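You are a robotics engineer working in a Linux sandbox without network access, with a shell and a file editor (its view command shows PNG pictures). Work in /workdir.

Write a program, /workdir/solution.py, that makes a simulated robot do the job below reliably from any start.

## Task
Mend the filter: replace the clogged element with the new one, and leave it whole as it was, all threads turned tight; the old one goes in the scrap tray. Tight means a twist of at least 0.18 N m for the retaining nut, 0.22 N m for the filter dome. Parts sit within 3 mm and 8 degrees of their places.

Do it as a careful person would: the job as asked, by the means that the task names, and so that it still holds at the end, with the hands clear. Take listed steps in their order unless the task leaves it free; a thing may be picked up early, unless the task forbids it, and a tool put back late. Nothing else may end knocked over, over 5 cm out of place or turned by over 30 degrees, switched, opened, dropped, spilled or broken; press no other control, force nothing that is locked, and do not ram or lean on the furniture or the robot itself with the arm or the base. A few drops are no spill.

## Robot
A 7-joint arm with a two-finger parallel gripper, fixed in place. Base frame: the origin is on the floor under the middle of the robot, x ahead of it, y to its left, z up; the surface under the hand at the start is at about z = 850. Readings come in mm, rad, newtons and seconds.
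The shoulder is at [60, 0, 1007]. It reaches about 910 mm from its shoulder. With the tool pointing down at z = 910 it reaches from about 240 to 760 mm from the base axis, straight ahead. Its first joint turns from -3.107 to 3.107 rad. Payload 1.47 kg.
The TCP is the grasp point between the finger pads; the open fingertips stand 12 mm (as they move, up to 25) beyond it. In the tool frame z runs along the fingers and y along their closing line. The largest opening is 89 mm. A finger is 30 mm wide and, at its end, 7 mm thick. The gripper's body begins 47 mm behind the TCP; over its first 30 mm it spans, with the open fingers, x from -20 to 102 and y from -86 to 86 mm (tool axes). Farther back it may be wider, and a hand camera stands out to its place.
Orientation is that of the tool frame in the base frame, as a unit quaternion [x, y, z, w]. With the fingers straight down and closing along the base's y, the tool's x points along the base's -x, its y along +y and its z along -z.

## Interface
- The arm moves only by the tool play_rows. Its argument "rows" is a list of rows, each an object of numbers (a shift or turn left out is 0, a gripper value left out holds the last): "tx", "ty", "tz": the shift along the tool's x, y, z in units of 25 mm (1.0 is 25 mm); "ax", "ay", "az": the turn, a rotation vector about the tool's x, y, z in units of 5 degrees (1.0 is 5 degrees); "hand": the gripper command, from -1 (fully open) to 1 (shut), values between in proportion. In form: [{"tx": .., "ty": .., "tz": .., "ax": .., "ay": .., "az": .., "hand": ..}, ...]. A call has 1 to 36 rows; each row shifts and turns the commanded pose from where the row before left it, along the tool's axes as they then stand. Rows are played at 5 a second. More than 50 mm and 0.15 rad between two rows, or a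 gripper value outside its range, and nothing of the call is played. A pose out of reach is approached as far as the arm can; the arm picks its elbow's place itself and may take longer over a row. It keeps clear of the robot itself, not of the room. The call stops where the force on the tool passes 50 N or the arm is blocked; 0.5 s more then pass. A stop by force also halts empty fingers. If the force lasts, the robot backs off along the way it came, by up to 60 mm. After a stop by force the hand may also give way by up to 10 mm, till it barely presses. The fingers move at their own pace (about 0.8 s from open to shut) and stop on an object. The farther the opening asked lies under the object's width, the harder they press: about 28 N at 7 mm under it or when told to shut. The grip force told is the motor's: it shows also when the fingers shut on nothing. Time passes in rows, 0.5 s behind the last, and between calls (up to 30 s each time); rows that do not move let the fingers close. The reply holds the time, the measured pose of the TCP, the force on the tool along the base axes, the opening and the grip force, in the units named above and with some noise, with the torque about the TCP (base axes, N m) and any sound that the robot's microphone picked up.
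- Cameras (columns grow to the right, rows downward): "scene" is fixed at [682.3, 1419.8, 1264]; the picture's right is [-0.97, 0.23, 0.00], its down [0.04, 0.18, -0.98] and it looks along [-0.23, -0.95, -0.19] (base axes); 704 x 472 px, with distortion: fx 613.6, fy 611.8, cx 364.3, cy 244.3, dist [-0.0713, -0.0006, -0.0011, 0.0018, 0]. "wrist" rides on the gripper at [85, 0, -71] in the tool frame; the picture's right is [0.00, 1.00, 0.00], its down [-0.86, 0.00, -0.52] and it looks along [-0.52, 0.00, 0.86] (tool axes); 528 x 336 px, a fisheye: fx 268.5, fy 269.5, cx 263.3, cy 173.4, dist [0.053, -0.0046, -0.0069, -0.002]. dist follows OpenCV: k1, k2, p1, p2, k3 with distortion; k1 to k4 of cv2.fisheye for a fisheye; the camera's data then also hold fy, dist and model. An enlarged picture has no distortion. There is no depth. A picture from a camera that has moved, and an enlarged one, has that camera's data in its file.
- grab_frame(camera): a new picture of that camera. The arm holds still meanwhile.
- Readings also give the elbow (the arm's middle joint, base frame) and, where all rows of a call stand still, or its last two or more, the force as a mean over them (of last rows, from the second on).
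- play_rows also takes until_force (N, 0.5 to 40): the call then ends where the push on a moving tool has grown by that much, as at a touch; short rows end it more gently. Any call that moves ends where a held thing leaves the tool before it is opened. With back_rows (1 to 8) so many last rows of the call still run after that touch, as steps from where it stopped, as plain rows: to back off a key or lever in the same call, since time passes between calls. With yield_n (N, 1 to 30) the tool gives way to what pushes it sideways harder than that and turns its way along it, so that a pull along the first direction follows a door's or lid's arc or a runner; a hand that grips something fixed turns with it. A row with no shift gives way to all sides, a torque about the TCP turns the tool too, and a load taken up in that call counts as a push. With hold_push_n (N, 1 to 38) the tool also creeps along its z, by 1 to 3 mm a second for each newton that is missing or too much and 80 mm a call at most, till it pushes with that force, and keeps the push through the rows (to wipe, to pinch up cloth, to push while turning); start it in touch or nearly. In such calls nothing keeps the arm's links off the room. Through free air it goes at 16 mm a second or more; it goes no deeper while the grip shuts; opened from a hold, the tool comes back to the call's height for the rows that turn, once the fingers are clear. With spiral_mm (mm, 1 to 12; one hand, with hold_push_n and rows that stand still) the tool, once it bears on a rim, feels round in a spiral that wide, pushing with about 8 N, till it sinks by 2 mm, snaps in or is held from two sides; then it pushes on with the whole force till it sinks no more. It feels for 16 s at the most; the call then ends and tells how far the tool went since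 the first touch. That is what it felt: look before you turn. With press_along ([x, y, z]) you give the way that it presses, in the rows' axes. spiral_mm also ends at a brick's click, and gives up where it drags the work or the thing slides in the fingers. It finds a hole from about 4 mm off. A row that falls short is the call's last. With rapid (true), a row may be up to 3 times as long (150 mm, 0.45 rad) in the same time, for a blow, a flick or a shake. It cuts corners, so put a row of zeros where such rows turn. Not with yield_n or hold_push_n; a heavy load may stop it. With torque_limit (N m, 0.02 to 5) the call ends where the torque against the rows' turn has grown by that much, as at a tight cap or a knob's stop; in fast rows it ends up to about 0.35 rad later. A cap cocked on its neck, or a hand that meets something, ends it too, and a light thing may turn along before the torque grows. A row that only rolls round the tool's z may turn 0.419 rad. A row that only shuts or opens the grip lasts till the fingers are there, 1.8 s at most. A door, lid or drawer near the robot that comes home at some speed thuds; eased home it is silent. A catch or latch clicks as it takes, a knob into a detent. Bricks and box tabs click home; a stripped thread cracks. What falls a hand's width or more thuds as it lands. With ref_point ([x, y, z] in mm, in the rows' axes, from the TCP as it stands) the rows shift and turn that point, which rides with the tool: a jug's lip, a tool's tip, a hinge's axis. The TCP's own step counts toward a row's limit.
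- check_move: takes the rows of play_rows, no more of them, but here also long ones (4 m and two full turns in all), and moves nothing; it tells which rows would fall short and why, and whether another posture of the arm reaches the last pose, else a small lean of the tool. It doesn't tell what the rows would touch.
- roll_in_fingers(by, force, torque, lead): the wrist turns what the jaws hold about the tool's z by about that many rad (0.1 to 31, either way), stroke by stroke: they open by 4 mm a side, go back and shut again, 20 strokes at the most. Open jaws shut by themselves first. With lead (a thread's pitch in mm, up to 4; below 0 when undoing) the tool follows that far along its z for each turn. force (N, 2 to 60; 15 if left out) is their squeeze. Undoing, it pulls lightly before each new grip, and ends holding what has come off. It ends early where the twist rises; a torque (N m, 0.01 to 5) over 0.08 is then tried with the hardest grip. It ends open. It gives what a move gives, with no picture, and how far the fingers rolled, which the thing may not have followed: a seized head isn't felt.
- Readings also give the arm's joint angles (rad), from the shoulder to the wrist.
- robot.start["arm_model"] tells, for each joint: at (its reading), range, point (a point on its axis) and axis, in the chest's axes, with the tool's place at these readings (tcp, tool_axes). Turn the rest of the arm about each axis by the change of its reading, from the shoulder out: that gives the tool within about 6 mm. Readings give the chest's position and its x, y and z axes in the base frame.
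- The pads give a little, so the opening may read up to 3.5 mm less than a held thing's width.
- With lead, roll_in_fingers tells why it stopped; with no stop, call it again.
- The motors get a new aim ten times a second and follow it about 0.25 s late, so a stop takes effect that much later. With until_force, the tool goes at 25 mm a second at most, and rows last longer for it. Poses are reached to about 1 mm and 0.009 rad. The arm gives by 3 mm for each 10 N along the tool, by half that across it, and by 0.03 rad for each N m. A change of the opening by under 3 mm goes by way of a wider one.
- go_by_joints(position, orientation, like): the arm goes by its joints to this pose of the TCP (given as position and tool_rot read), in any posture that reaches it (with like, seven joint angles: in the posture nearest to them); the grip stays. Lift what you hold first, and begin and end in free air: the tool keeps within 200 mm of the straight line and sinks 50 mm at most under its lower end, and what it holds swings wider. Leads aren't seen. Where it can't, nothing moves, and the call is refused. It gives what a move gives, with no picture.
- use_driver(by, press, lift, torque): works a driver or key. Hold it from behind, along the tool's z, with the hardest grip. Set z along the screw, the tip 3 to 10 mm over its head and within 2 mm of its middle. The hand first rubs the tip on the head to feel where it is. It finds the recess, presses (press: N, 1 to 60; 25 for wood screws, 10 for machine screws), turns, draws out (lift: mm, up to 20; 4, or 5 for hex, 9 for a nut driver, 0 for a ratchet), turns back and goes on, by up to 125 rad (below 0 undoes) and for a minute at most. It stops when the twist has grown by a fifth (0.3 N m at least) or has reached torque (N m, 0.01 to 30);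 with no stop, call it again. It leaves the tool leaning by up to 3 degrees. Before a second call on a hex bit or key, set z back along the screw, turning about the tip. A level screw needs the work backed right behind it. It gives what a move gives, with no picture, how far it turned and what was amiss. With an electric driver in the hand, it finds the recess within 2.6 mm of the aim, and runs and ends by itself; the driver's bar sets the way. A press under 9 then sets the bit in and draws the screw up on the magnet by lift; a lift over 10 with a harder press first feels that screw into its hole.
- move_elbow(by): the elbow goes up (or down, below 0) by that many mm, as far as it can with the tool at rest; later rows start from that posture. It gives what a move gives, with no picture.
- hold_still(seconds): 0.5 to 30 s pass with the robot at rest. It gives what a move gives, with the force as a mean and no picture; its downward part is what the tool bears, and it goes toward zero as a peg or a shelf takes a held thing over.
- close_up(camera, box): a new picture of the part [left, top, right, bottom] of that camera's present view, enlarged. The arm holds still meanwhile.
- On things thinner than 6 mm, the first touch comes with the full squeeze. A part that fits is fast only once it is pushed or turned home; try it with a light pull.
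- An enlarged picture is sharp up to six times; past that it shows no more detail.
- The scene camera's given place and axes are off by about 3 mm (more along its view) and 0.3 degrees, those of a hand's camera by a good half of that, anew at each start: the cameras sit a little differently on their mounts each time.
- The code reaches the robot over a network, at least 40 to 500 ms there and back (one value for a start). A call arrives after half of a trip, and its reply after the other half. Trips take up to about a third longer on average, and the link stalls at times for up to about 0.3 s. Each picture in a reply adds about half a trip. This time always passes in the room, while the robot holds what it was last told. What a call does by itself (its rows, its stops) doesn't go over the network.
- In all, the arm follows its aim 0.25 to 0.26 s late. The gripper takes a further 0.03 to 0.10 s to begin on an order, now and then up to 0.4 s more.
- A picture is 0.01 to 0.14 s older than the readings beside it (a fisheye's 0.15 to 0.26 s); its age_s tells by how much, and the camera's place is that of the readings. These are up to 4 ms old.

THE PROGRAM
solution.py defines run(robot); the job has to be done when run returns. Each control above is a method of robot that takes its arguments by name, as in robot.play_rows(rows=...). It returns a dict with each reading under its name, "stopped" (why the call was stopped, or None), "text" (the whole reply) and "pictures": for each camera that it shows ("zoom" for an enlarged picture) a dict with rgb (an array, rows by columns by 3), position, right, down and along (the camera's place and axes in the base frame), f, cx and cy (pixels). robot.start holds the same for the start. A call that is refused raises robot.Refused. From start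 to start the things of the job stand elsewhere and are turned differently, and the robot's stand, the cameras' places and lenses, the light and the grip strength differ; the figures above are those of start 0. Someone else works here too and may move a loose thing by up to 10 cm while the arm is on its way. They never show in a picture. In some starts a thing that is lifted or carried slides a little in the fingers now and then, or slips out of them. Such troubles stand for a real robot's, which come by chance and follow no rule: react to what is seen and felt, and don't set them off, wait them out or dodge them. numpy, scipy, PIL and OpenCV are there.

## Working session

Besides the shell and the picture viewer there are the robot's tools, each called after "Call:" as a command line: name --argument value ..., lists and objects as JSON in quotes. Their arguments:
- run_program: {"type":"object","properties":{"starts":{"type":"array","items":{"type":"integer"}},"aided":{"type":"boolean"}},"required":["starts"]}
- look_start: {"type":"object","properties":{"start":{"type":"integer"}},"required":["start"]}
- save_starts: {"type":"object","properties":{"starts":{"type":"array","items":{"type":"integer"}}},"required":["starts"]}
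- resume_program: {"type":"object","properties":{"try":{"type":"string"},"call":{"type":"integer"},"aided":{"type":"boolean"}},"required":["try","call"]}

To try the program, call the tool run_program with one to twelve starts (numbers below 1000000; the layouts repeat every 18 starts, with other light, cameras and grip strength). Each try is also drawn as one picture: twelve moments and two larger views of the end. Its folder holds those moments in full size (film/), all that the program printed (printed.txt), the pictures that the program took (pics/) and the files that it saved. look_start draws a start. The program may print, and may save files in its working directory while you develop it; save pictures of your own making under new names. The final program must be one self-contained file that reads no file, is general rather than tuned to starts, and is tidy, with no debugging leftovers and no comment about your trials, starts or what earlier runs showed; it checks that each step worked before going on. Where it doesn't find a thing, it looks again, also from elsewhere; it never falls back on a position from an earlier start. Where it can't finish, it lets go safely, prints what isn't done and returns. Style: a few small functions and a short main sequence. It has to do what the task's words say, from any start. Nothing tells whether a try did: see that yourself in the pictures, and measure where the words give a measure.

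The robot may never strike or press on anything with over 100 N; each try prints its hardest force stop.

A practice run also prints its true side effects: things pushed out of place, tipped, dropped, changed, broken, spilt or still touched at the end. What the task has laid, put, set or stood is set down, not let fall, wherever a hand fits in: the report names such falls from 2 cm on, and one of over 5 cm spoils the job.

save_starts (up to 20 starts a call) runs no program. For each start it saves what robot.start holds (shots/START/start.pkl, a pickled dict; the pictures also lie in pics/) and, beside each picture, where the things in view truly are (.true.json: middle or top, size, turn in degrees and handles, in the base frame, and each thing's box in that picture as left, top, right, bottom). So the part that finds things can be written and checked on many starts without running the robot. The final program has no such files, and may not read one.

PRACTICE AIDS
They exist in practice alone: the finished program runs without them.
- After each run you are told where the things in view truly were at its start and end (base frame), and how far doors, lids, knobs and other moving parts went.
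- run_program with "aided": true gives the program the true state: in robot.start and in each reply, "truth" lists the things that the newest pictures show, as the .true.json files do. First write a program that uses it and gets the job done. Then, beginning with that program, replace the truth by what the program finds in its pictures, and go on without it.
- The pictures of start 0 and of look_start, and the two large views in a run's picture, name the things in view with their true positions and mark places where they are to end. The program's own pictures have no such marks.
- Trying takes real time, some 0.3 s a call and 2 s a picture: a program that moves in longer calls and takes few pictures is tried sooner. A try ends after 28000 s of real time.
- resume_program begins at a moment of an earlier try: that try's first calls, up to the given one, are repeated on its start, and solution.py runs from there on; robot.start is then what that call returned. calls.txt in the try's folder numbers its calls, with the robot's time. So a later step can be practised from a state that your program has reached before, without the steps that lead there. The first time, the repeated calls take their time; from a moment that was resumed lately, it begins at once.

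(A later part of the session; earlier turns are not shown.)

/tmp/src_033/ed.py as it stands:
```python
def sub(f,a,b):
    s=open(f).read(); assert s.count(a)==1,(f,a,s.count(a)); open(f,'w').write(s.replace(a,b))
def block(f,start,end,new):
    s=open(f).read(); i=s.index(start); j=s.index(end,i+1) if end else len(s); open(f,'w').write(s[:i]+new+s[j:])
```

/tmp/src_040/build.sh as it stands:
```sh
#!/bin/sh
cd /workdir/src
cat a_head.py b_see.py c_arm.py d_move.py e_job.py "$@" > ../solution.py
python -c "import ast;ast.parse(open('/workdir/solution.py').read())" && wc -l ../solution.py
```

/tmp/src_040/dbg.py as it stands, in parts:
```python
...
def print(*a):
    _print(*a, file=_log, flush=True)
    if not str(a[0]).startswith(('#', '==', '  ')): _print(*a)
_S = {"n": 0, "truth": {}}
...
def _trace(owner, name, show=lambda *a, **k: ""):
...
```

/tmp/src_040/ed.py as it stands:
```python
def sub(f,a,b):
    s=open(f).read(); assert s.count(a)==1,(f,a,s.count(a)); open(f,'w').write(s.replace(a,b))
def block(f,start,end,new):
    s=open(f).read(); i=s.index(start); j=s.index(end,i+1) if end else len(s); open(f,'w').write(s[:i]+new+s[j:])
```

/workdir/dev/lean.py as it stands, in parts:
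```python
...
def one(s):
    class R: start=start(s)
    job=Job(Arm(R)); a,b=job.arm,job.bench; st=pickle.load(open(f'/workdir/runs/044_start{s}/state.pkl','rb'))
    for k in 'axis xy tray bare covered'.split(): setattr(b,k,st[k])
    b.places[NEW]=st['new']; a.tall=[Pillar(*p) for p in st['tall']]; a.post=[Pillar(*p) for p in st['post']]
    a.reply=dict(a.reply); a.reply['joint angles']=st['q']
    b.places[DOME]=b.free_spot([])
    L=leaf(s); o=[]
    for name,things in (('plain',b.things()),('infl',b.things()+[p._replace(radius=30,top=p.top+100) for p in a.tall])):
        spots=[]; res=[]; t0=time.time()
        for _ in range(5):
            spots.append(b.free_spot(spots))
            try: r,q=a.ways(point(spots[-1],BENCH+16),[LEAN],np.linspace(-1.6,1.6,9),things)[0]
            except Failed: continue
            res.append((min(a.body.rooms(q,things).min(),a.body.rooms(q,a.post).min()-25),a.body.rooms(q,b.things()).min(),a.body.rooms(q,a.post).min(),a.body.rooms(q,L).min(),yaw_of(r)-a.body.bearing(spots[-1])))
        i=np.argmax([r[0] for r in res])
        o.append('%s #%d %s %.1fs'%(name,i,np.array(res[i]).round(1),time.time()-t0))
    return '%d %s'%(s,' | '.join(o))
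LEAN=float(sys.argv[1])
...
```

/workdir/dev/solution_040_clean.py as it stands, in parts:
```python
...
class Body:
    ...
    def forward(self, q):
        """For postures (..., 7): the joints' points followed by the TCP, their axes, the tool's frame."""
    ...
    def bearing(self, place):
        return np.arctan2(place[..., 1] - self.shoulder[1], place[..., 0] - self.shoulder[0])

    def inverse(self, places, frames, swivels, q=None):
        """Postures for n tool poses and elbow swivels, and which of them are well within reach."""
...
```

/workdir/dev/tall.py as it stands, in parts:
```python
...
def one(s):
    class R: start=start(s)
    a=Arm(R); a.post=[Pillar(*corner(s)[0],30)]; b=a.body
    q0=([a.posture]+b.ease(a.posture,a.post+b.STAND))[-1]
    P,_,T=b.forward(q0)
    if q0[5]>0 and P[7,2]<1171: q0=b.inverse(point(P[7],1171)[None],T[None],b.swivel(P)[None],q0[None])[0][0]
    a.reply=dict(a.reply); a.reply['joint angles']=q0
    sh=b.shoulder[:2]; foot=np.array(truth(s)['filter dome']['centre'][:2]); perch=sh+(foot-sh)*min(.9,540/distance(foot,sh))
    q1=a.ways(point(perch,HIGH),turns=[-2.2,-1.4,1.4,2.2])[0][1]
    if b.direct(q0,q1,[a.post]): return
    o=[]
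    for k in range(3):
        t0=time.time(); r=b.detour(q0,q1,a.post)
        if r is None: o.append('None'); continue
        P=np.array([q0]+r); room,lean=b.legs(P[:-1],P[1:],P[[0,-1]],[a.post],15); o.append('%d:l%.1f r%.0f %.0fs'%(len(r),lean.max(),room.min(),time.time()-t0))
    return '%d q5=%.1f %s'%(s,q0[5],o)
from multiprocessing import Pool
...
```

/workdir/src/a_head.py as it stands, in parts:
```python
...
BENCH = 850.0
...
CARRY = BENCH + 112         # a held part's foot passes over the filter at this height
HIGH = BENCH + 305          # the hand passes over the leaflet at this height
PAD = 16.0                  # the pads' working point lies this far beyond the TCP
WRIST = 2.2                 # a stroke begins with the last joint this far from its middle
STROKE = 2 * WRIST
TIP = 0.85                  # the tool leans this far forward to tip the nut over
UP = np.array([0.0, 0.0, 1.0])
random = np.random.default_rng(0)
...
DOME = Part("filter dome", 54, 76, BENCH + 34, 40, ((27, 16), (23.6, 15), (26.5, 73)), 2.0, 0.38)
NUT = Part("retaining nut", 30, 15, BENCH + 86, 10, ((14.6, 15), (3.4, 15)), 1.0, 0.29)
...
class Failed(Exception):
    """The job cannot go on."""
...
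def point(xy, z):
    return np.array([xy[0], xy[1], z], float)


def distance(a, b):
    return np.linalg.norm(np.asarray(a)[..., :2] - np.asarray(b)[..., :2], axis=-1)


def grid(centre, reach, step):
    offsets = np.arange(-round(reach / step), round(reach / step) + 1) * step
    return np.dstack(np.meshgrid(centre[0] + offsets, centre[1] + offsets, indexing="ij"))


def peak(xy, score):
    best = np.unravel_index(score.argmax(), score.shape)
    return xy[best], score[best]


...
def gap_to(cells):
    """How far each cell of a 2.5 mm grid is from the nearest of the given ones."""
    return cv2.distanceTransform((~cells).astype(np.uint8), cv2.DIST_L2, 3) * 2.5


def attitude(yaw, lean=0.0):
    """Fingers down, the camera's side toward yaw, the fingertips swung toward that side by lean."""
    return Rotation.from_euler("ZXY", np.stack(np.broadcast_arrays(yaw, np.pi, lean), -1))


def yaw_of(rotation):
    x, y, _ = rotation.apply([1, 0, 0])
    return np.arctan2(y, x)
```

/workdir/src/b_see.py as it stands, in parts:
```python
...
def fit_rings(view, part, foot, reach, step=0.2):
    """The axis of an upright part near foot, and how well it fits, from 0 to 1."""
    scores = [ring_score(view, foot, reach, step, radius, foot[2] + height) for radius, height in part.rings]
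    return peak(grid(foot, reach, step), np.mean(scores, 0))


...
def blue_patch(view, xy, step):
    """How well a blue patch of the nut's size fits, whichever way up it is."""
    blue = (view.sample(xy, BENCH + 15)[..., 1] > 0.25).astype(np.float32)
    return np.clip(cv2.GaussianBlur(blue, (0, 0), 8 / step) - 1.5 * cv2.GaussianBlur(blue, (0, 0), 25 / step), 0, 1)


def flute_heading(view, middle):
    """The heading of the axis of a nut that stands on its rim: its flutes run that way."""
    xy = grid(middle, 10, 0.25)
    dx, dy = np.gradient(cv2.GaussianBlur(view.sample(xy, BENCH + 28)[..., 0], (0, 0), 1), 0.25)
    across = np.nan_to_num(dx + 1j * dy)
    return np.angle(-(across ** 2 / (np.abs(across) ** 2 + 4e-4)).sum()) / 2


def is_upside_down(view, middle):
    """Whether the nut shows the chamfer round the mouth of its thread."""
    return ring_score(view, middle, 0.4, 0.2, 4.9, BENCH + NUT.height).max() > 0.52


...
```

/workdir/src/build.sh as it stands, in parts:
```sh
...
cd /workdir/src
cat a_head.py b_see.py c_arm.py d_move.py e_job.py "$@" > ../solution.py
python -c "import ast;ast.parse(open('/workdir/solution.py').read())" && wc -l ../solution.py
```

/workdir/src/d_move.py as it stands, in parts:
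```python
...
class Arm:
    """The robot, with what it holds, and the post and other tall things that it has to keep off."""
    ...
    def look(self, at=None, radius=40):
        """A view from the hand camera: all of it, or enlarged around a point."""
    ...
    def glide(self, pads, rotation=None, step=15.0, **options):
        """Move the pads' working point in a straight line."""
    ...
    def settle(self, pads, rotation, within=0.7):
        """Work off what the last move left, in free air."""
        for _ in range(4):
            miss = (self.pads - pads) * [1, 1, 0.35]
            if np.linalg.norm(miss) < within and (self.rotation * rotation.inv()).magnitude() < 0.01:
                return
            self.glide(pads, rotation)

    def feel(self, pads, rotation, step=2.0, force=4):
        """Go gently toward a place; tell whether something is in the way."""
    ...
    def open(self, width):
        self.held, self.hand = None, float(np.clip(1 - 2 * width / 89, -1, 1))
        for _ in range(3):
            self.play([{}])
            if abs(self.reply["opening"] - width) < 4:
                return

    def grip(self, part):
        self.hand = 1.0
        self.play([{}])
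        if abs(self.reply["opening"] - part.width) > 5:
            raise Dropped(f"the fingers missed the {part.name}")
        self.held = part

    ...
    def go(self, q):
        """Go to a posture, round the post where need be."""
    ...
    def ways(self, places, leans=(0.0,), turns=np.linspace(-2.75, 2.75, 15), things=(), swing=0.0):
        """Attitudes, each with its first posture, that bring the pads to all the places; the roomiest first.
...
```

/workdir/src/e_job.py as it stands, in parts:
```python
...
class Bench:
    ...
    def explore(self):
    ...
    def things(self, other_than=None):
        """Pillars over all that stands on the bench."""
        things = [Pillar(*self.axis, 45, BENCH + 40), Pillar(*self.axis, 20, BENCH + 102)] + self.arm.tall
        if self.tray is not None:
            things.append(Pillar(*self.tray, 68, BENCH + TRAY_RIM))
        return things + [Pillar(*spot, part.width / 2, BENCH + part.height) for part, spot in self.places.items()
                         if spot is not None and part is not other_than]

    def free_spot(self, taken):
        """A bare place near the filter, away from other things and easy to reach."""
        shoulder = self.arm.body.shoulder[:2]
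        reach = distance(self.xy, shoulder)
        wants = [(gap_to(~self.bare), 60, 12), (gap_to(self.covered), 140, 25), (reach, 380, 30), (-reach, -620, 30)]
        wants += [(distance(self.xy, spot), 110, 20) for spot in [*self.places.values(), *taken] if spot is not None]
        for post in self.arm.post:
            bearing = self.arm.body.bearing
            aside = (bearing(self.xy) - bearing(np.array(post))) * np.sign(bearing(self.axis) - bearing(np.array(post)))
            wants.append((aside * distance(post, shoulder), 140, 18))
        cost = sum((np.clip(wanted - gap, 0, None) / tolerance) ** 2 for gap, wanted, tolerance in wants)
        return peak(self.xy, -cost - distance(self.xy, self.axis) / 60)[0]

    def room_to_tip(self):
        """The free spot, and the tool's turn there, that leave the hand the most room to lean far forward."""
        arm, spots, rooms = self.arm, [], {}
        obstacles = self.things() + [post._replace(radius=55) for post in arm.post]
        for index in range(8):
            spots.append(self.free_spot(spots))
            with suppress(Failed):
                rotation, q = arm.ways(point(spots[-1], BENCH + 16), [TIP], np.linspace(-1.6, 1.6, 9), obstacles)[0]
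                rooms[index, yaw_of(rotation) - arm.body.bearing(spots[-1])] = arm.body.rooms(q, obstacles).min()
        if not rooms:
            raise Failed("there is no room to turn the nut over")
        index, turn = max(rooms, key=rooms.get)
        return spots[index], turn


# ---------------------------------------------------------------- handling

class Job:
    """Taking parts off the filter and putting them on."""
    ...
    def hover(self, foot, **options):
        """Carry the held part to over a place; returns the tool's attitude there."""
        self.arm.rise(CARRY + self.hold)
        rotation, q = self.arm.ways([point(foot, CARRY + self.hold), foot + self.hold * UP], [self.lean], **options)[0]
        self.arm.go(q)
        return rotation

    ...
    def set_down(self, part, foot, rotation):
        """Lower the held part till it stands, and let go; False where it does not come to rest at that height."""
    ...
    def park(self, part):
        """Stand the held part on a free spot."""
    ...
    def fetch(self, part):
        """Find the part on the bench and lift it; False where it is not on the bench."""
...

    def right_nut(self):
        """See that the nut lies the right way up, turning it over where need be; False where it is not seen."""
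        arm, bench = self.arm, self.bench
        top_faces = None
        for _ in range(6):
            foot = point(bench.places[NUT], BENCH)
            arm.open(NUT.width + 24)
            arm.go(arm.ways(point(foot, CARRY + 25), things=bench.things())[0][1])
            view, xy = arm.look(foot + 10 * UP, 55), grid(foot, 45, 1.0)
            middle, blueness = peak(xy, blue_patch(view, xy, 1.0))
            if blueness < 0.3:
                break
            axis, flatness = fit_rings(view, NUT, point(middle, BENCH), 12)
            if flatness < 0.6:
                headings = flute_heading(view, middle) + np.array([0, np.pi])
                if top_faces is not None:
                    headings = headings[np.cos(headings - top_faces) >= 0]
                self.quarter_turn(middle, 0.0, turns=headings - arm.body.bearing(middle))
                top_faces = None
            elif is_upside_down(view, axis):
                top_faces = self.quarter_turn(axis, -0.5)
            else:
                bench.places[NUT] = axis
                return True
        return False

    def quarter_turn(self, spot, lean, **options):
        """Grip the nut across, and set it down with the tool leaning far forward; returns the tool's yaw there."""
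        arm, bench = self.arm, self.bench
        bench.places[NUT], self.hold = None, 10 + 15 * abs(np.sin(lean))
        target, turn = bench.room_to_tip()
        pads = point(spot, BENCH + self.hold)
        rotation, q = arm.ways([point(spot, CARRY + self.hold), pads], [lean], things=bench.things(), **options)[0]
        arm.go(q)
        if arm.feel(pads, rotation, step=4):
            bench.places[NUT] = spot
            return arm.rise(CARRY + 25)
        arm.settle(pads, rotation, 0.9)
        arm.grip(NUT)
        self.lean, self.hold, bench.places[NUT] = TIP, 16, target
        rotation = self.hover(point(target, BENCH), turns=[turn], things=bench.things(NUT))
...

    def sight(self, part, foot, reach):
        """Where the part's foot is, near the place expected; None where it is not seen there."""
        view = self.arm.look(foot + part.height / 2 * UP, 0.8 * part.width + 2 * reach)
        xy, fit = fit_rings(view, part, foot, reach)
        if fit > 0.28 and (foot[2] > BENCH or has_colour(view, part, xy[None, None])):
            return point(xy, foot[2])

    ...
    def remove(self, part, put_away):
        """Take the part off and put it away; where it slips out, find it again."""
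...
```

Call:
run_program --starts '[243,4,120,5,6,8]' --aided true

```text
start 243: the program ran to its end; ended at 338 s after 144 calls; force stops 0; side effects: vac nut is still touched; picture: runs/045_start243/film.png
truly, at the start (base frame, mm): new element middle [383.0, 485.0, 870.0], turned 68.0 degrees; retaining nut middle [424.0, 325.0, 943.0], turned -135.0 degrees; filter dome middle [424.0, 325.0, 922.0], turned -135.0 degrees; clogged element middle [424.0, 325.0, 916.0], turned -135.0 degrees; vac scrap top [302.0, 409.0, 854.0], turned 147.0 degrees; scrap tray middle [302.0, 409.0, 864.0], turned 147.0 degrees
truly, at the end (base frame, mm): new element middle [383.0, 485.0, 870.0], turned 68.0 degrees; retaining nut middle [301.0, 267.0, 969.0], turned -12.0 degrees; filter dome middle [517.0, 398.0, 888.0], turned 52.0 degrees; clogged element middle [424.0, 325.0, 916.0], turned -135.0 degrees; vac scrap top [302.0, 409.0, 854.0], turned 147.0 degrees; scrap tray middle [302.0, 409.0, 864.0], turned 147.0 degrees; leaflet middle [524.0, 161.0, 983.0], turned -155.0 degrees
parked at call 135 POST [[  67.7  320.    30.  3000.     0. ]] AXIS [424.21 325.19]
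)[0]
  File "solution.py", line 548, in ways
    raise Failed(f"no posture reaches {places[-1].round()}")
<run_path>.Failed: no posture reaches [409. 583. 866.]

start 4: the program ran to its end; ended at 334 s after 162 calls; force stops 0; side effects: vac nut is still touched; picture: runs/045_start4/film.png
truly, at the start (base frame, mm): new element middle [683.0, 319.0, 870.0], turned -7.0 degrees; retaining nut middle [566.0, 255.0, 943.0], turned -135.0 degrees; filter dome middle [566.0, 255.0, 922.0], turned -135.0 degrees; clogged element middle [566.0, 255.0, 916.0], turned -135.0 degrees; vac scrap top [480.0, 381.0, 854.0], turned 34.0 degrees; leaflet middle [753.0, 88.0, 983.0], turned -127.0 degrees; scrap tray middle [480.0, 381.0, 864.0], turned 34.0 degrees
truly, at the end (base frame, mm): new element middle [683.0, 319.0, 870.0], turned -7.0 degrees; retaining nut middle [401.0, 3.0, 856.0], turned -7.0 degrees; filter dome middle [459.0, 210.0, 888.0], turned 49.0 degrees; clogged element middle [566.0, 255.0, 916.0], turned -135.0 degrees; vac scrap top [480.0, 381.0, 854.0], turned 34.0 degrees; leaflet middle [753.0, 88.0, 983.0], turned -127.0 degrees; scrap tray middle [480.0, 381.0, 864.0], turned 34.0 degrees
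parked at call 148 POST [[ 212.7  243.6   30.  3000.     0. ]] AXIS [565.32 254.08]
File "solution.py", line 830, in quarter_turn
    raise Failed("there is no room to turn the nut over")
<run_path>.Failed: there is no room to turn the nut over

start 120: the program ran to its end; ended at 390 s after 184 calls; force stops 0; side effects: vac nut is still touched; picture: runs/045_start120/film.png
truly, at the start (base frame, mm): new element middle [545.0, 394.0, 870.0], turned 75.0 degrees; retaining nut middle [530.0, 290.0, 943.0], turned -135.0 degrees; filter dome middle [530.0, 290.0, 922.0], turned -135.0 degrees; clogged element middle [530.0, 290.0, 916.0], turned -135.0 degrees; vac scrap top [449.0, 180.0, 854.0], turned -135.0 degrees
truly, at the end (base frame, mm): new element middle [545.0, 394.0, 870.0], turned 75.0 degrees; retaining nut middle [605.0, 338.0, 1085.0], turned -23.0 degrees; filter dome middle [427.0, 324.0, 888.0], turned 58.0 degrees; clogged element middle [530.0, 290.0, 916.0], turned -135.0 degrees; vac scrap top [449.0, 180.0, 854.0], turned -135.0 degrees; leaflet middle [703.0, 97.0, 983.0], turned -121.0 degrees; scrap tray middle [449.0, 180.0, 864.0], turned -135.0 degrees
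parked at call 150 POST [[ 169.2  276.    30.  3000.     0. ]] AXIS [530.35 290.16]
f.arm.go(q)
  File "solution.py", line 521, in go
    raise Failed("there is no clear way past the post")
<run_path>.Failed: there is no clear way past the post

start 5: the program ran to its end; ended at 330 s after 145 calls; force stops 0; side effects: none; picture: runs/045_start5/film.png
truly, at the start (base frame, mm): new element middle [244.0, 415.0, 870.0], turned 132.0 degrees; retaining nut middle [424.0, 325.0, 943.0], turned -135.0 degrees; filter dome middle [424.0, 325.0, 922.0], turned -135.0 degrees; clogged element middle [424.0, 325.0, 916.0], turned -135.0 degrees; vac scrap top [327.0, 350.0, 854.0], turned 135.0 degrees; leaflet middle [574.0, 227.0, 983.0], turned -134.0 degrees
truly, at the end (base frame, mm): new element middle [244.0, 415.0, 870.0], turned 132.0 degrees; retaining nut middle [510.0, 467.0, 857.0], turned -130.0 degrees; filter dome middle [418.0, 438.0, 888.0], turned 60.0 degrees; clogged element middle [424.0, 325.0, 916.0], turned -135.0 degrees; vac scrap top [327.0, 350.0, 854.0], turned 135.0 degrees; leaflet middle [574.0, 227.0, 983.0], turned -134.0 degrees; scrap tray middle [327.0, 350.0, 864.0], turned 135.0 degrees
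parked at call 137 POST [[  66.9  316.8   30.  3000.     0. ]] AXIS [424.19 325.89]
n from", spot, lean, "->", self.bench.places[NUT], f"yaw {r:.2f}", "call", _S["n"]); return r
TypeError: unsupported format string passed to NoneType.__format__

start 6: the program ran to its end; ended at 352 s after 167 calls; force stops 0; side effects: none; picture: runs/045_start6/film.png
truly, at the start (base frame, mm): new element middle [425.0, 534.0, 870.0], turned 106.0 degrees; retaining nut middle [495.0, 396.0, 943.0], turned -135.0 degrees; filter dome middle [495.0, 396.0, 922.0], turned -135.0 degrees; clogged element middle [495.0, 396.0, 916.0], turned -135.0 degrees; vac scrap top [414.0, 286.0, 854.0], turned -135.0 degrees; scrap tray middle [414.0, 286.0, 864.0], turned -135.0 degrees; leaflet middle [608.0, 182.0, 983.0], turned -138.0 degrees
truly, at the end (base frame, mm): new element middle [425.0, 534.0, 870.0], turned 106.0 degrees; retaining nut middle [516.0, 515.0, 866.0], turned -154.0 degrees; filter dome middle [373.0, 416.0, 888.0], turned 78.0 degrees; clogged element middle [495.0, 396.0, 916.0], turned -135.0 degrees; scrap tray middle [414.0, 286.0, 864.0], turned -135.0 degrees; leaflet middle [608.0, 182.0, 983.0], turned -138.0 degrees
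parked at call 145 POST [[ 143.1  384.3   30.  3000.     0. ]] AXIS [494.21 396.35]
quarter turn from [296.11 401.95] -0.5 -> [519.21 508.85] yaw 2.04 call 166
[1])
  File "solution.py", line 548, in ways
    raise Failed(f"no posture reaches {places[-1].round()}")
<run_path>.Failed: no posture reaches [519. 509. 987.]

start 8: the program ran to its end; ended at 526 s after 243 calls; force stops 0; side effects: vac nut is still touched; picture: runs/045_start8/film.png
truly, at the start (base frame, mm): new element middle [383.0, 603.0, 870.0], turned -138.0 degrees; retaining nut middle [460.0, 431.0, 943.0], turned -135.0 degrees; filter dome middle [460.0, 431.0, 922.0], turned -135.0 degrees; clogged element middle [460.0, 431.0, 916.0], turned -135.0 degrees; vac scrap top [342.0, 477.0, 854.0], turned 170.0 degrees; scrap tray middle [342.0, 477.0, 864.0], turned 170.0 degrees
truly, at the end (base frame, mm): new element middle [383.0, 603.0, 870.0], turned -138.0 degrees; retaining nut middle [240.0, 451.0, 970.0], turned 8.0 degrees; filter dome middle [375.0, 343.0, 888.0], turned 43.0 degrees; clogged element middle [460.0, 431.0, 916.0], turned -135.0 degrees; vac scrap top [342.0, 477.0, 854.0], turned 170.0 degrees; scrap tray middle [342.0, 477.0, 864.0], turned 170.0 degrees; leaflet middle [572.0, 268.0, 983.0], turned -117.0 degrees
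parked at call 148 POST [[ 107.   439.3   30.  3000.     0. ]] AXIS [459.1  431.96]
quarter turn from [452.6  533.16] -0.5 -> [451.6  531.96] yaw -0.26 call 166
quarter turn from [457.6  539.96] 0.0 -> [451.6  531.96] yaw -0.26 call 184
flip over: True [([443.0, 536.0, 857.0], 180)]
quarter turn from [442.4  536.26] -0.5 -> [229.1  459.46] yaw 2.42 call 213
quarter turn from [220.1  458.46] 0.0 -> [229.1  459.46] yaw 2.42 call 230
fetch: True [([240.0, 451.0, 858.0], 0)]
)[0]
  File "solution.py", line 548, in ways
    raise Failed(f"no posture reaches {places[-1].round()}")
<run_path>.Failed: no posture reaches [519. 519. 860.]
```

```bash
cd /workdir/runs; for d in *_start*; do n=$(cat $d/printed.txt 2>/dev/null | grep -c "slipped\|missed"); if [ "$n" != 0 ]; then echo "$d $(grep -h "slipped\|missed\|Stopped\|mended" $d/printed.txt | cut -c1-60 | tr '\n' '|')"; fi; done; echo; grep -l "mended\|Stopped" */printed.txt | wc -l; ls 040_start216
```

```text
019_start9 the retaining nut slipped out|the fingers missed the filter dome|the fingers missed the filter dome|the fingers missed the filter dome|the fingers missed the filter dome|the fingers missed the filter dome|the fingers missed the filter dome|the fingers missed the filter dome|
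020_start2 the retaining nut slipped out|the fingers missed the new element|
020_start7 the fingers missed the new element|
028_start1 the retaining nut slipped out|
028_start15 the fingers missed the retaining nut|the fingers missed the retaining nut|the fingers missed the retaining nut|the fingers missed the retaining nut|the fingers missed the retaining nut|the fingers missed the retaining nut|the fingers missed the retaining nut|
040_start216 the retaining nut slipped out|the retaining nut slipped out|the retaining nut slipped out|the retaining nut slipped out|The filter is mended.|
040_start5103 the retaining nut slipped out|The filter is mended.|
041_start216 the retaining nut slipped out|the retaining nut slipped out|the fingers missed the retaining nut|the fingers missed the retaining nut|the fingers missed the retaining nut|the fingers missed the retaining nut|the fingers missed the retaining nut|Stopped: the retaining nut does not go on. Not done: screw t|

49
calls.txt
film
film.png
pics
printed.txt
solution.py
```

```bash
cd /workdir/runs; awk '/parked at call/{f=1} f' 045_start120/log.txt | cut -c1-200 | sed -n 8,60p; echo; awk '/parked at call/{f=1} f' 045_start5/log.txt | cut -c1-200 | grep -v "== free" | sed -n 6,30p; grep -n -B6 -A3 "slipped" 041_start216/log.txt | cut -c1-260 | head -50
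```

```text
  -> is_upside_down False
== quarter_turn [628.05 347.46] -0.5 {} truth [([629.0, 348.0, 857.0], 0)]
== free_spot
  -> free_spot [627.85 347.66]
== free_spot
  -> free_spot [357.85 272.66]
== free_spot
  -> free_spot [462.85 417.66]
== free_spot
  -> free_spot [582.85 222.66]
== free_spot
  -> free_spot [527.85 485.16]
== free_spot
  -> free_spot [517.85  87.66]
== free_spot
  -> free_spot [412.85  22.66]
== free_spot
  -> free_spot [370.35 370.16]
#155 go_b0  t300.8 [623.8, 354.5, 993.7] y122 l[ 251 -409] F[0.7, -0.1, 0.1] T-0.01 o53.3 g0.1 j7 -1.24 sw -0.67 room 82 
#156 play30 {'until_force': 4} t307.4 [625.6, 351.1, 881.1] y121 l[ 249 -408] F[-1.0, -0.2, -0.2] T0.0 o53.3 g0.1 j7 -1.06 sw -0.63 room 116 
#157 play2  t308.4 [623.4, 354.5, 880.2] y121 l[ 249 -408] F[-0.1, 1.0, -0.1] T-0.01 o53.3 g0.0 j7 -1.06 sw -0.63 room 114 
#158 play2  t309.4 [624.4, 354.6, 882.5] y121 l[ 249 -408] F[-0.7, 0.0, 1.0] T-0.01 o53.3 g0.0 j7 -1.06 sw -0.63 room 113 
#159 play1  t310.6 [624.4, 354.6, 882.6] y122 l[ 251 -409] F[-0.16, 0.23, 0.32] T0.03 o30.7 g28.5 j7 -1.06 sw -0.63 room 113 
#160 play9  t313.0 [622.4, 353.3, 992.9] y122 l[ 251 -412] F[0.2, 0.0, 0.5] T0.02 o30.7 g28.1 j7 -1.23 sw -0.64 room 83 
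      TRUTH retaining nut [627.0, 346.0, 968.0] tilt 0
#161 play13  t317.2 [622.2, 354.8, 1030.5] y122 l[ 255 -409] F[-0.5, 0.3, -0.5] T-0.01 o30.7 g27.7 j7 -1.41 sw 2.54 room 39 out of reach, approached as far as the arm can: row 3 (row 3: the arm is str
      TRUTH retaining nut [627.0, 348.0, 1006.0] tilt 0
== detour
  -> detour None
#162 play11  t320.4 [620.1, 354.6, 1035.9] y122 l[ 255 -410] F[-0.4, -0.2, -0.9] T0.0 o30.7 g27.6 j7 -1.40 sw 2.65 room 43 out of reach, approached as far as the arm can: row 1 (row 1: the arm is stre
== detour
  -> detour None
#163 play10  t324.1 [618.4, 352.1, 1050.7] y122 l[ 266 -403] F[0.0, -0.7, 0.4] T-0.05 o30.7 g27.3 j7 -1.42 sw 2.59 room 40 out of reach, approached as far as the arm can: row 2 (row 2: the arm is stre
== detour
  -> detour None
#164 play9  t327.3 [617.6, 351.5, 1051.2] y122 l[ 264 -402] F[-0.4, 0.5, 0.1] T-0.01 o30.7 g28.0 j7 -1.42 sw 2.60 room 41 out of reach, approached as far as the arm can: row 1 (row 1: the arm is stret
== detour
  -> detour None
#165 play9  t330.4 [615.2, 351.3, 1057.3] y122 l[ 266 -403] F[-0.2, 0.2, 0.6] T-0.04 o30.7 g28.3 j7 -1.42 sw 2.61 room 40 out of reach, approached as far as the arm can: row 1 (row 1: the arm is stret
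      TRUTH retaining nut [620.0, 344.0, 1032.0] tilt 1
== detour
  -> detour None
#166 play9  t333.5 [614.1, 351.0, 1059.2] y122 l[ 266 -403] F[-0.6, 0.3, 0.0] T-0.01 o30.7 g27.7 j7 -1.43 sw 2.62 room 38 out of reach, approached as far as the arm can: row 1 (row 1: the arm is stret
== detour
  -> detour None
#167 play9  t336.8 [613.2, 351.2, 1061.5] y122 l[ 266 -400] F[-1.2, 0.4, -0.2] T-0.01 o30.7 g27.9 j7 -1.45 sw 2.68 room 36 out of reach, approached as far as the arm can: row 1 (row 1: the arm is stre
== detour
  -> detour None
#168 play9  t339.7 [611.5, 350.0, 1066.5] y122 l[ 267 -401] F[0.5, -0.1, 0.7] T0.01 o30.7 g27.2 j7 -1.44 sw 2.70 room 39 out of reach, approached as far as the arm can: row 1 (row 1: the arm is stretc
== detour
  -> detour None
#169 play8  t342.9 [610.6, 349.7, 1068.5] y122 l[ 267 -401] F[0.3, 0.5, -0.2] T-0.03 o30.7 g28.1 j7 -1.45 sw 2.72 room 37 out of reach, approached as far as the arm can: row 1 (row 1: the arm is stret
== detour

  -> blue_patch 0.5589831
  -> fit_rings retaining nut foot [511.19 468.89 850.  ] d [-0.2 -1.4] fit 0.90
  -> is_upside_down False
== quarter_turn [510.99 467.49] -0.5 {} truth [([510.0, 467.0, 857.0], 0)]
  -> free_spot [509.19 465.89]
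  -> free_spot [416.69 533.39]
  -> free_spot [331.69 483.39]
  -> free_spot [326.69 200.89]
  -> free_spot [506.69 388.39]
  -> free_spot [199.19 323.39]
  -> free_spot [389.19  98.39]
  -> free_spot [496.69 548.39]
#142 go_b0  t319.4 [511.0, 459.3, 993.1] y-89 l[-10 481] F[0.0, -0.9, 1.0] T0.01 o53.5 g0.1 j7 1.98 sw -0.00 room 163 
#143 play29 {'until_force': 4} t326.0 [511.9, 460.4, 887.1] y-89 l[-12 480] F[-0.1, -1.2, -0.2] T0.0 o53.5 g0.0 j7 1.83 sw -0.03 room 159 stopped in row 29: the force on the tool changed by as much as
#144 play3 {'until_force': 4} t327.4 [512.3, 460.6, 886.7] y-89 l[-12 480] F[-0.1, -0.3, 0.9] T-0.03 o53.5 g0.1 j7 1.83 sw -0.03 room 159 stopped in row 3: the force on the tool changed by as much as 
#145 play9  t329.9 [511.8, 460.5, 1000.9] y-89 l[-11 481] F[-0.3, -0.1, -0.7] T0.03 o53.5 g0.1 j7 1.99 sw -0.01 room 163 
n from", spot, lean, "->", self.bench.places[NUT], f"yaw {r:.2f}", "call", _S["n"]); return r
TypeError: unsupported format string passed to NoneType.__format__
276-  -> fetch retaining nut True
277-== put_on retaining nut
278-#191 play9  t393.1 [586.6, 392.8, 986.5] y59 l[-2 -4] F[0.1, 0.4, 0.1] T0.0 o30.6 g28.5 j7 -0.38 sw -0.02 room 129 
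279-      TRUTH retaining nut [586.0, 391.0, 968.0] tilt 0
280-#192 go_b0  t395.8 [500.9, 327.4, 988.0] y158 l[3 4] F[0.9, 0.3, -1.0] T-0.05 o0.1 g23.3 j7 -1.90 sw -0.34 room 194 heard: thud; stopped: the held thing left the tool; the commanded pose is now the measured one
281-      TRUTH retaining nut [430.0, 460.0, 866.0] tilt 90
282:the retaining nut slipped out
283-#193 play1  t397.3 [501.5, 326.7, 988.1] y158 l[3 4] F[-0.02, 0.14, 0.17] T0.01 o53.5 g0.2 j7 -1.90 sw -0.34 room 194 
284-      TRUTH retaining nut [348.0, 473.0, 866.0] tilt 90
285-== fetch retaining nut
--
316-  -> fetch retaining nut True
317-== put_on retaining nut
318-#215 play9  t437.2 [336.0, 479.0, 987.8] y-53 l[-1 -2] F[-0.5, 0.1, 0.6] T0.0 o30.8 g28.0 j7 2.33 sw -0.61 room 97 
319-      TRUTH retaining nut [341.0, 473.0, 977.0] tilt 90
320-#216 go_b0  t443.1 [495.6, 325.6, 988.0] y163 l[-3 -4] F[0.0, -0.1, -0.4] T0.01 o15.7 g27.9 j7 -1.98 sw -0.35 room 194 
321-      TRUTH retaining nut [486.0, 329.0, 973.0] tilt 90
322:the retaining nut slipped out
323-#217 play1  t444.4 [495.7, 325.6, 987.9] y163 l[-3 -4] F[-0.28, 0.29, -0.07] T-0.02 o53.8 g0.1 j7 -1.98 sw -0.35 room 194 
324-      TRUTH retaining nut [299.0, 638.0, 660.0] tilt 86
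325-== fetch retaining nut
```

```bash
cd /workdir/src; cat > /tmp/e.py <<'EOF'
from ed import *
block('e_job.py', '    def room_to_tip(self):', '\n\n# ---------------------------------------------------------------- handling', '''    def room_to_tip(self, count=500):
        """The bare spot, and the yaw there, that leave the hand the most room to lean back and forward."""
        body = self.arm.body
        obstacles = self.things(NUT) + [post._replace(radius=55) for post in self.arm.post]
        spots = random.choice(self.xy[(gap_to(~self.bare) > 35) & (distance(self.xy, self.axis) < 260)], count)
        yaws = body.bearing(spots) + random.uniform(-2.2, 2.2, count)
        for lean, height in (TIP, BENCH + 16), (-TILT, BENCH + 16), (0, CARRY + 25):
            rotations = attitude(yaws, lean)
            places = np.c_[spots, np.full(len(spots), height)] - rotations.apply(PAD * UP)
            q, reached = body.inverse(places, rotations.as_matrix(), 0 * yaws)
            rooms = np.where(reached, body.rooms(q, obstacles).min(1), -99)
            room = rooms if lean == TIP else np.minimum(room, rooms)
        return spots[room.argmax()], yaws[room.argmax()], room.max()
''')
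sub('a_head.py', '''TIP = 0.85                  # the tool leans this far forward to tip the nut over
''', '''TILT, TIP = 0.5, 0.85       # the tool leans this far back, then forward, to tip the nut over
''')
EOF
PYTHONPATH=. python /tmp/e.py; cd ../dev; python - <<'EOF'
s=open('lean.py').read()
i=s.index("    for name,things in"); j=s.index("    return '%d %s'")
s=s[:i]+'''    for k in range(3):
        t0=time.time(); spot,yaw,room=b.room_to_tip(); dt=time.time()-t0
        R_=attitude(np.array([yaw]*3),np.array([-.5,0,.85])); q,ok=a.body.inverse(point(spot,BENCH+16)-R_.apply(PAD*UP),R_.as_matrix(),np.zeros(3))
        o.append('%s turn %.1f room %.0f leaf %.0f post %.0f q5 %.1f %.1fs'%(spot.round(),yaw-a.body.bearing(spot),room,a.body.rooms(q,L).min(),a.body.rooms(q,a.post).min(),q[2,5],dt))
'''+s[j:]
open('lean.py','w').write(s)
EOF
python lean.py 0.85
```

```text
0 [522. 475.] turn 1.5 room 7 leaf 48 post 32 q5 1.4 51.7s | [529. 478.] turn 1.6 room 11 leaf 36 post 36 q5 1.6 43.1s | [517. 463.] turn 1.4 room 8 leaf 48 post 36 q5 1.3 7.7s
1 [578. 395.] turn -1.3 room -3 leaf -10 post 55 q5 1.2 51.2s | [538. 448.] turn 1.4 room 1 leaf 18 post 51 q5 1.3 42.8s | [373. 490.] turn -0.3 room -3 leaf 247 post 31 q5 0.3 5.1s
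2 [448. 363.] turn -0.2 room -14 leaf 158 post 20 q5 0.2 6.6s | [486. 353.] turn 0.7 room -15 leaf 131 post 33 q5 0.6 5.5s | [596. 230.] turn 0.6 room -9 leaf 0 post 128 q5 0.5 6.3s
3 [486. 137.] turn 1.2 room -12 leaf 29 post 63 q5 1.1 5.6s | [526. 132.] turn 0.1 room -11 leaf -3 post 99 q5 0.2 5.6s | [521. 140.] turn 1.2 room -13 leaf 2 post 74 q5 1.0 5.7s
4 [518.  57.] turn 0.5 room 20 leaf 17 post 122 q5 0.5 5.1s | [495.  67.] turn 0.4 room 32 leaf 37 post 122 q5 0.4 4.8s | [523.  54.] turn 0.7 room 17 leaf 12 post 120 q5 0.6 3.9s
5 [497. 518.] turn -1.6 room 12 leaf 29 post 37 q5 1.6 7.3s | [332. 166.] turn -1.5 room 8 leaf 11 post 69 q5 1.3 3.6s | [349. 131.] turn -1.3 room 7 leaf 9 post 95 q5 1.1 4.6s
6 [519. 311.] turn 0.6 room -18 leaf -7 post 161 q5 0.5 3.8s | [512. 499.] turn -1.5 room -15 leaf 67 post 14 q5 1.4 6.0s | [362. 441.] turn 0.9 room -20 leaf 112 post 7 q5 0.8 4.3s
7 [380. 441.] turn -0.4 room 5 leaf 240 post 30 q5 0.4 5.8s | [538. 236.] turn 0.7 room -2 leaf 10 post 136 q5 0.6 4.3s | [548. 261.] turn 0.5 room -7 leaf 21 post 137 q5 0.4 4.4s
8 [284. 344.] turn 1.0 room -10 leaf 77 post 44 q5 0.9 4.4s | [259. 377.] turn -0.7 room -14 leaf 130 post 40 q5 0.6 6.2s | [277. 359.] turn -0.6 room -5 leaf 109 post 66 q5 0.6 8.3s
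9 [474. 533.] turn 1.5 room 11 leaf 42 post 75 q5 1.5 6.9s | [451. 550.] turn 1.5 room 16 leaf 63 post 62 q5 1.4 9.3s | [256. 280.] turn 1.0 room 9 leaf 6 post 48 q5 1.0 5.7s
12 [565. 180.] turn 0.7 room -0 leaf 8 post 106 q5 0.6 4.8s | [512.  92.] turn 0.6 room 0 leaf 9 post 139 q5 0.6 3.6s | [502.  72.] turn 0.5 room -3 leaf 1 post 150 q5 0.4 6.3s
13 [332. 485.] turn -0.6 room 10 leaf 186 post 58 q5 0.5 4.4s | [477. 528.] turn -1.4 room 15 leaf 104 post 51 q5 1.3 5.8s | [469. 528.] turn -1.3 room 18 leaf 88 post 51 q5 1.2 5.2s
```

```bash
cd /workdir/src; cat > /tmp/e.py <<'EOF'
from ed import *
block('e_job.py', '    def room_to_tip(self, count=500):', '\n\n# ---------------------------------------------------------------- handling', '''    def room_to_lean(self, lean):
        """The bare spot, and the yaw there, that leave the hand the most room to lean so far."""
        body = self.arm.body
        obstacles = self.things(NUT) + [post._replace(radius=50) for post in self.arm.post]
        spots = random.choice(self.xy[(gap_to(~self.bare) > 30) & (distance(self.xy, self.axis) < 260)], 600)
        yaws, rooms = body.bearing(spots) + random.uniform(-2.4, 2.4, len(spots)), []
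        for rotations, height in (attitude(yaws, lean), BENCH + 16), (attitude(yaws), CARRY + 25):
            places = np.c_[spots, np.full(len(spots), height)] - rotations.apply(PAD * UP)
            q, reached = body.inverse(places, rotations.as_matrix(), 0 * yaws)
            rooms.append(np.where(reached, body.rooms(q, obstacles).min(1), -99))
        best = np.min(rooms, 0).argmax()
        return spots[best], yaws[best], np.min(rooms, 0).max()
''')
EOF
PYTHONPATH=. python /tmp/e.py; cd ../dev; python - <<'EOF'
s=open('lean.py').read()
i=s.index("    for k in range(3)"); j=s.index("    return '%d %s'")
s=s[:i]+'''    for lean in (-.5,-.5,LEAN,LEAN):
        t0=time.time(); spot,yaw,room=b.room_to_lean(lean); dt=time.time()-t0
        R_=attitude(np.array([yaw]*2),np.array([0,lean])); q,ok=a.body.inverse(point(spot,BENCH+16)-R_.apply(PAD*UP),R_.as_matrix(),np.zeros(2))
        o.append('%s t%.1f room %.0f leaf %.0f post %.0f q5 %.1f'%(spot.round(),yaw-a.body.bearing(spot),room,a.body.rooms(q,L).min(),a.body.rooms(q,a.post).min(),q[1,5]))
'''+s[j:]
open('lean.py','w').write(s)
EOF
python lean.py 0.85
```

```text
0 [532. 475.] t-1.7 room 21 leaf 78 post 82 q5 1.2 | [554. 453.] t-1.5 room 26 leaf 49 post 94 q5 1.4 | [447. 538.] t1.2 room 17 leaf 138 post 41 q5 1.1 | [542. 468.] t1.3 room 20 leaf 45 post 86 q5 1.2
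1 [563. 438.] t-1.3 room 26 leaf 34 post 107 q5 1.6 | [348. 310.] t0.7 room 22 leaf 185 post 44 q5 1.4 | [388. 373.] t-0.3 room 20 leaf 183 post 45 q5 0.2 | [373. 458.] t-0.4 room 15 leaf 240 post 35 q5 0.3
2 [386. 288.] t-2.2 room 8 leaf 167 post 66 q5 0.7 | [356. 285.] t-0.5 room 14 leaf 180 post 48 q5 1.4 | [458. 380.] t-0.2 room 3 leaf 189 post 23 q5 0.2 | [476. 350.] t-0.2 room 3 leaf 157 post 43 q5 0.2
3 [491. 145.] t-2.0 room 33 leaf 37 post 124 q5 0.8 | [493. 135.] t-1.6 room 23 leaf 33 post 130 q5 1.0 | [476. 160.] t1.5 room 15 leaf 36 post 112 q5 1.2 | [491. 147.] t1.6 room 10 leaf 18 post 122 q5 1.3
4 [468.  97.] t-2.2 room 63 leaf 79 post 129 q5 0.6 | [455.  92.] t-2.1 room 56 leaf 86 post 130 q5 0.7 | [543.  94.] t0.5 room 47 leaf 26 post 137 q5 0.5 | [490.  99.] t0.7 room 44 leaf 66 post 130 q5 0.7
5 [569. 436.] t1.4 room 43 leaf 22 post 112 q5 1.5 | [554. 416.] t1.1 room 36 leaf 21 post 118 q5 1.7 | [339.  93.] t-2.0 room 17 leaf 13 post 149 q5 1.5 | [572. 436.] t-1.5 room 20 leaf -19 post 84 q5 1.5
6 [267. 379.] t-0.1 room 8 leaf 216 post 30 q5 1.5 | [277. 369.] t-0.0 room 4 leaf 203 post 38 q5 1.5 | [297. 321.] t1.7 room -6 leaf 66 post 20 q5 1.3 | [299. 391.] t1.0 room -6 leaf 113 post 49 q5 0.9
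7 [293. 323.] t0.1 room 17 leaf 260 post 37 q5 1.4 | [578. 423.] t-1.6 room 18 leaf 18 post 111 q5 1.3 | [428. 471.] t-0.5 room 14 leaf 237 post 43 q5 0.4 | [410. 511.] t0.1 room 17 leaf 235 post 37 q5 -0.4
8 [387. 214.] t1.7 room 21 leaf 17 post 181 q5 0.9 | [299. 329.] t1.4 room 22 leaf 132 post 48 q5 1.1 | [229. 419.] t1.1 room 1 leaf 128 post 21 q5 1.0 | [384. 192.] t-1.6 room 11 leaf 8 post 133 q5 1.3
9 [496. 498.] t1.8 room 26 leaf 126 post 100 q5 1.1 | [451. 550.] t-1.4 room 39 leaf 61 post 111 q5 1.6 | [529. 485.] t-1.6 room 32 leaf 108 post 73 q5 1.6 | [321. 220.] t-1.6 room 24 leaf -19 post 50 q5 1.3
12 [570. 205.] t-2.3 room 11 leaf 17 post 134 q5 0.6 | [535. 470.] t-1.8 room 11 leaf 117 post 32 q5 1.1 | [527.  85.] t0.5 room 8 leaf 6 post 173 q5 0.5 | [517. 477.] t-0.3 room 7 leaf 211 post 28 q5 0.2
13 [467. 533.] t1.6 room 51 leaf 180 post 72 q5 1.3 | [464. 520.] t1.3 room 51 leaf 176 post 77 q5 1.5 | [412. 540.] t-0.7 room 31 leaf 204 post 74 q5 0.6 | [394. 543.] t-0.6 room 29 leaf 215 post 74 q5 0.5
```

```bash
cd /workdir/src; cat > /tmp/e.py <<'EOF'
from ed import *
block('e_job.py', '    def room_to_lean(self, lean):', '\n\n# ---------------------------------------------------------------- handling', '''    def room_to_lean(self, lean):
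        """The bare spot, and the yaw there, that leave the hand the most room to lean so far."""
        body = self.arm.body
        obstacles = self.things(NUT) + [post._replace(radius=50) for post in self.arm.post]
        cells = (gap_to(~self.bare) > 30) & (distance(self.xy, self.axis) < 260)
        spots = random.choice(self.xy[cells & (distance(self.xy, body.shoulder) < REACH)], 800)
        yaws, rooms = body.bearing(spots) + random.uniform(-2.4, 2.4, len(spots)), []
        for rotations, height in (attitude(yaws, lean), 16), (attitude(yaws), 10 if lean < 0 else 70):
            places = np.insert(spots, 2, BENCH + height, 1) - rotations.apply(PAD * UP)
            q, reached = body.inverse(places, rotations.as_matrix(), 0 * yaws)
            rooms.append(np.where(reached, body.rooms(q, obstacles).min(1), -99))
        best = np.min(rooms, 0).argmax()
        return spots[best], yaws[best]
''')
sub('e_job.py', '''        return peak(self.xy, -cost - distance(self.xy, self.axis) / 60)[0]
''', '''        return peak(self.xy, -cost - distance(self.xy, self.axis) / 60 - 1000 * (reach > REACH))[0]
''')
sub('a_head.py', '''TILT, TIP = 0.5, 0.85       # the tool leans this far back, then forward, to tip the nut over
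''', '')
sub('a_head.py', '''PAD = 16.0 ''', '''REACH = 650.0               # parts are stood no farther than this from the shoulder
PAD = 16.0 ''')
block('e_job.py', '    def right_nut(self):', '    def sight(self, part, foot, reach):', '''    def right_nut(self):
        """See that the nut lies the right way up, turning it over where need be; False where it is not seen."""
        arm, bench = self.arm, self.bench
        top_faces = None
        for _ in range(6):
            foot = point(bench.places[NUT], BENCH)
            arm.open(NUT.width + 24)
            arm.go(arm.ways(point(foot, CARRY + 25), things=bench.things())[0][1])
            view, xy = arm.look(foot + 10 * UP, 55), grid(foot, 45, 1.0)
            middle, blueness = peak(xy, blue_patch(view, xy, 1.0))
            if blueness < 0.3:
                break
            axis, flatness = fit_rings(view, NUT, point(middle, BENCH), 12)
            if flatness < 0.6:
                headings = flute_heading(view, middle) + np.array([0, np.pi])
                if top_faces is not None:
                    headings = headings[np.cos(headings - top_faces) >= 0]
                top_faces = self.tip_nut(middle, [0.85], turns=headings - arm.body.bearing(middle))
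            elif is_upside_down(view, axis):
                top_faces = self.tip_nut(axis, [-0.5, 0.85])
            else:
                bench.places[NUT] = axis
                return True
        return False

    def tip_nut(self, spot, leans, **options):
        """Give the nut a quarter turn, so that its underside comes to face the yaw that is returned.

        It is gripped across and set down with the tool leaning forward. A flat nut needs more of a turn than
        one on its rim, and is first gripped anew with the tool leaning back.
        """
        arm, bench = self.arm, self.bench
        self.lean, self.hold = 0.0, NUT.hold
        rotation = self.hover(point(spot, BENCH), things=bench.things(NUT), **options)
        for lean in leans:
            pads = point(spot, BENCH + self.hold)
            if arm.feel(pads, rotation, step=4):
                raise Failed("something is in the way of the toppled nut")
            arm.settle(pads, rotation, 0.9)
            arm.grip(NUT)
            arm.glide(point(spot, CARRY + 25), attitude(yaw_of(rotation)))
            spot, yaw = bench.room_to_lean(lean)
            self.hover(point(spot, BENCH), turns=[yaw - arm.body.bearing(spot)])
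            if not self.set_down(NUT, point(spot, BENCH + 6 * (lean > 0)), attitude(yaw, max(lean, 0))):
                raise Failed("there is no room to turn the nut over")
            bench.places[NUT], self.hold, rotation = spot, 17, attitude(yaw, lean)
        arm.glide(arm.pads, attitude(yaw))
        return yaw

''')
EOF
PYTHONPATH=. python /tmp/e.py; cat > x_flip.py <<'EOF'
def _nut(arm):
    return [(t["centre"], t["tilt"]) for t in arm.reply.get("truth", []) if t["name"] == "retaining nut"]
_qt = Job.tip_nut
def _qt2(self, spot, lean, **k):
    print("== tip_nut", spot, lean, k, "truth", _nut(self.arm))
    r = _qt(self, spot, lean, **k); print("tip from", spot, lean, "->", self.bench.places[NUT], "call", _S["n"], _nut(self.arm)); return r
Job.tip_nut = _qt2
_trace(_G, "is_upside_down", lambda r, *a: r)
_trace(_G, "flute_heading", lambda r, *a: r)
_trace(_G, "blue_patch", lambda r, *a: r.max())
_trace(Bench, "room_to_lean", lambda r, *a: r)
def _run(robot):
    job = Job(Arm(robot)); b, arm = job.bench, job.arm
    b.explore()
    job.remove(DOME, job.park); job.remove(NUT, job.park)
    print("parked at call", _S["n"])
    arm.open(54)
    _iud = globals()["is_upside_down"]
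    globals()["is_upside_down"] = lambda v, m: not _iud(v, m)
    print("flip over:", job.right_nut(), _nut(arm))
    globals()["is_upside_down"] = _iud
    b.places[NUT] = None
    print("fetch:", job.fetch(NUT), _nut(arm))
    job.park(NUT)
    arm.look()
    print("end", _nut(arm))
EOF
./build.sh dbg.py x_flip.py; awk 'length>120{print FILENAME": "FNR}' [a-e]_*.py
```

```text
1146 ../solution.py
```

```bash
cd /workdir/src; cat > /tmp/e.py <<'EOF'
from ed import *
block('e_job.py', '''        self.lean, self.hold = 0.0, NUT.hold
        rotation = self.hover(point(spot, BENCH), things=bench.things(NUT), **options)''', '    def sight(self, part, foot, reach):', '''        self.lean, self.hold = 0.0, NUT.hold
        rotation = self.hover(point(spot, BENCH), things=bench.things(NUT), **options)
        pads = point(spot, BENCH + NUT.hold)
        for lean in leans:
            if arm.feel(pads, rotation, step=4):
                raise Failed("something is in the way of the toppled nut")
            arm.settle(pads, rotation, 0.9)
            arm.grip(NUT)
            arm.glide(point(spot, CARRY + 25), attitude(yaw_of(rotation)))
            spot, yaw = bench.room_to_lean(lean)
            self.hover(point(spot, BENCH), turns=[yaw - arm.body.bearing(spot)])
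            self.hold = 16 if lean > 0 else NUT.hold
            if not self.set_down(NUT, point(spot, BENCH), attitude(yaw, max(lean, 0))):
                raise Failed("there is no room to turn the nut over")
            bench.places[NUT], pads, rotation = spot, point(spot, BENCH + 17), attitude(yaw, lean)
        arm.glide(arm.pads, attitude(yaw))
        return yaw

''')
EOF
PYTHONPATH=. python /tmp/e.py; ./build.sh dbg.py x_flip.py
```

```text
1147 ../solution.py
```

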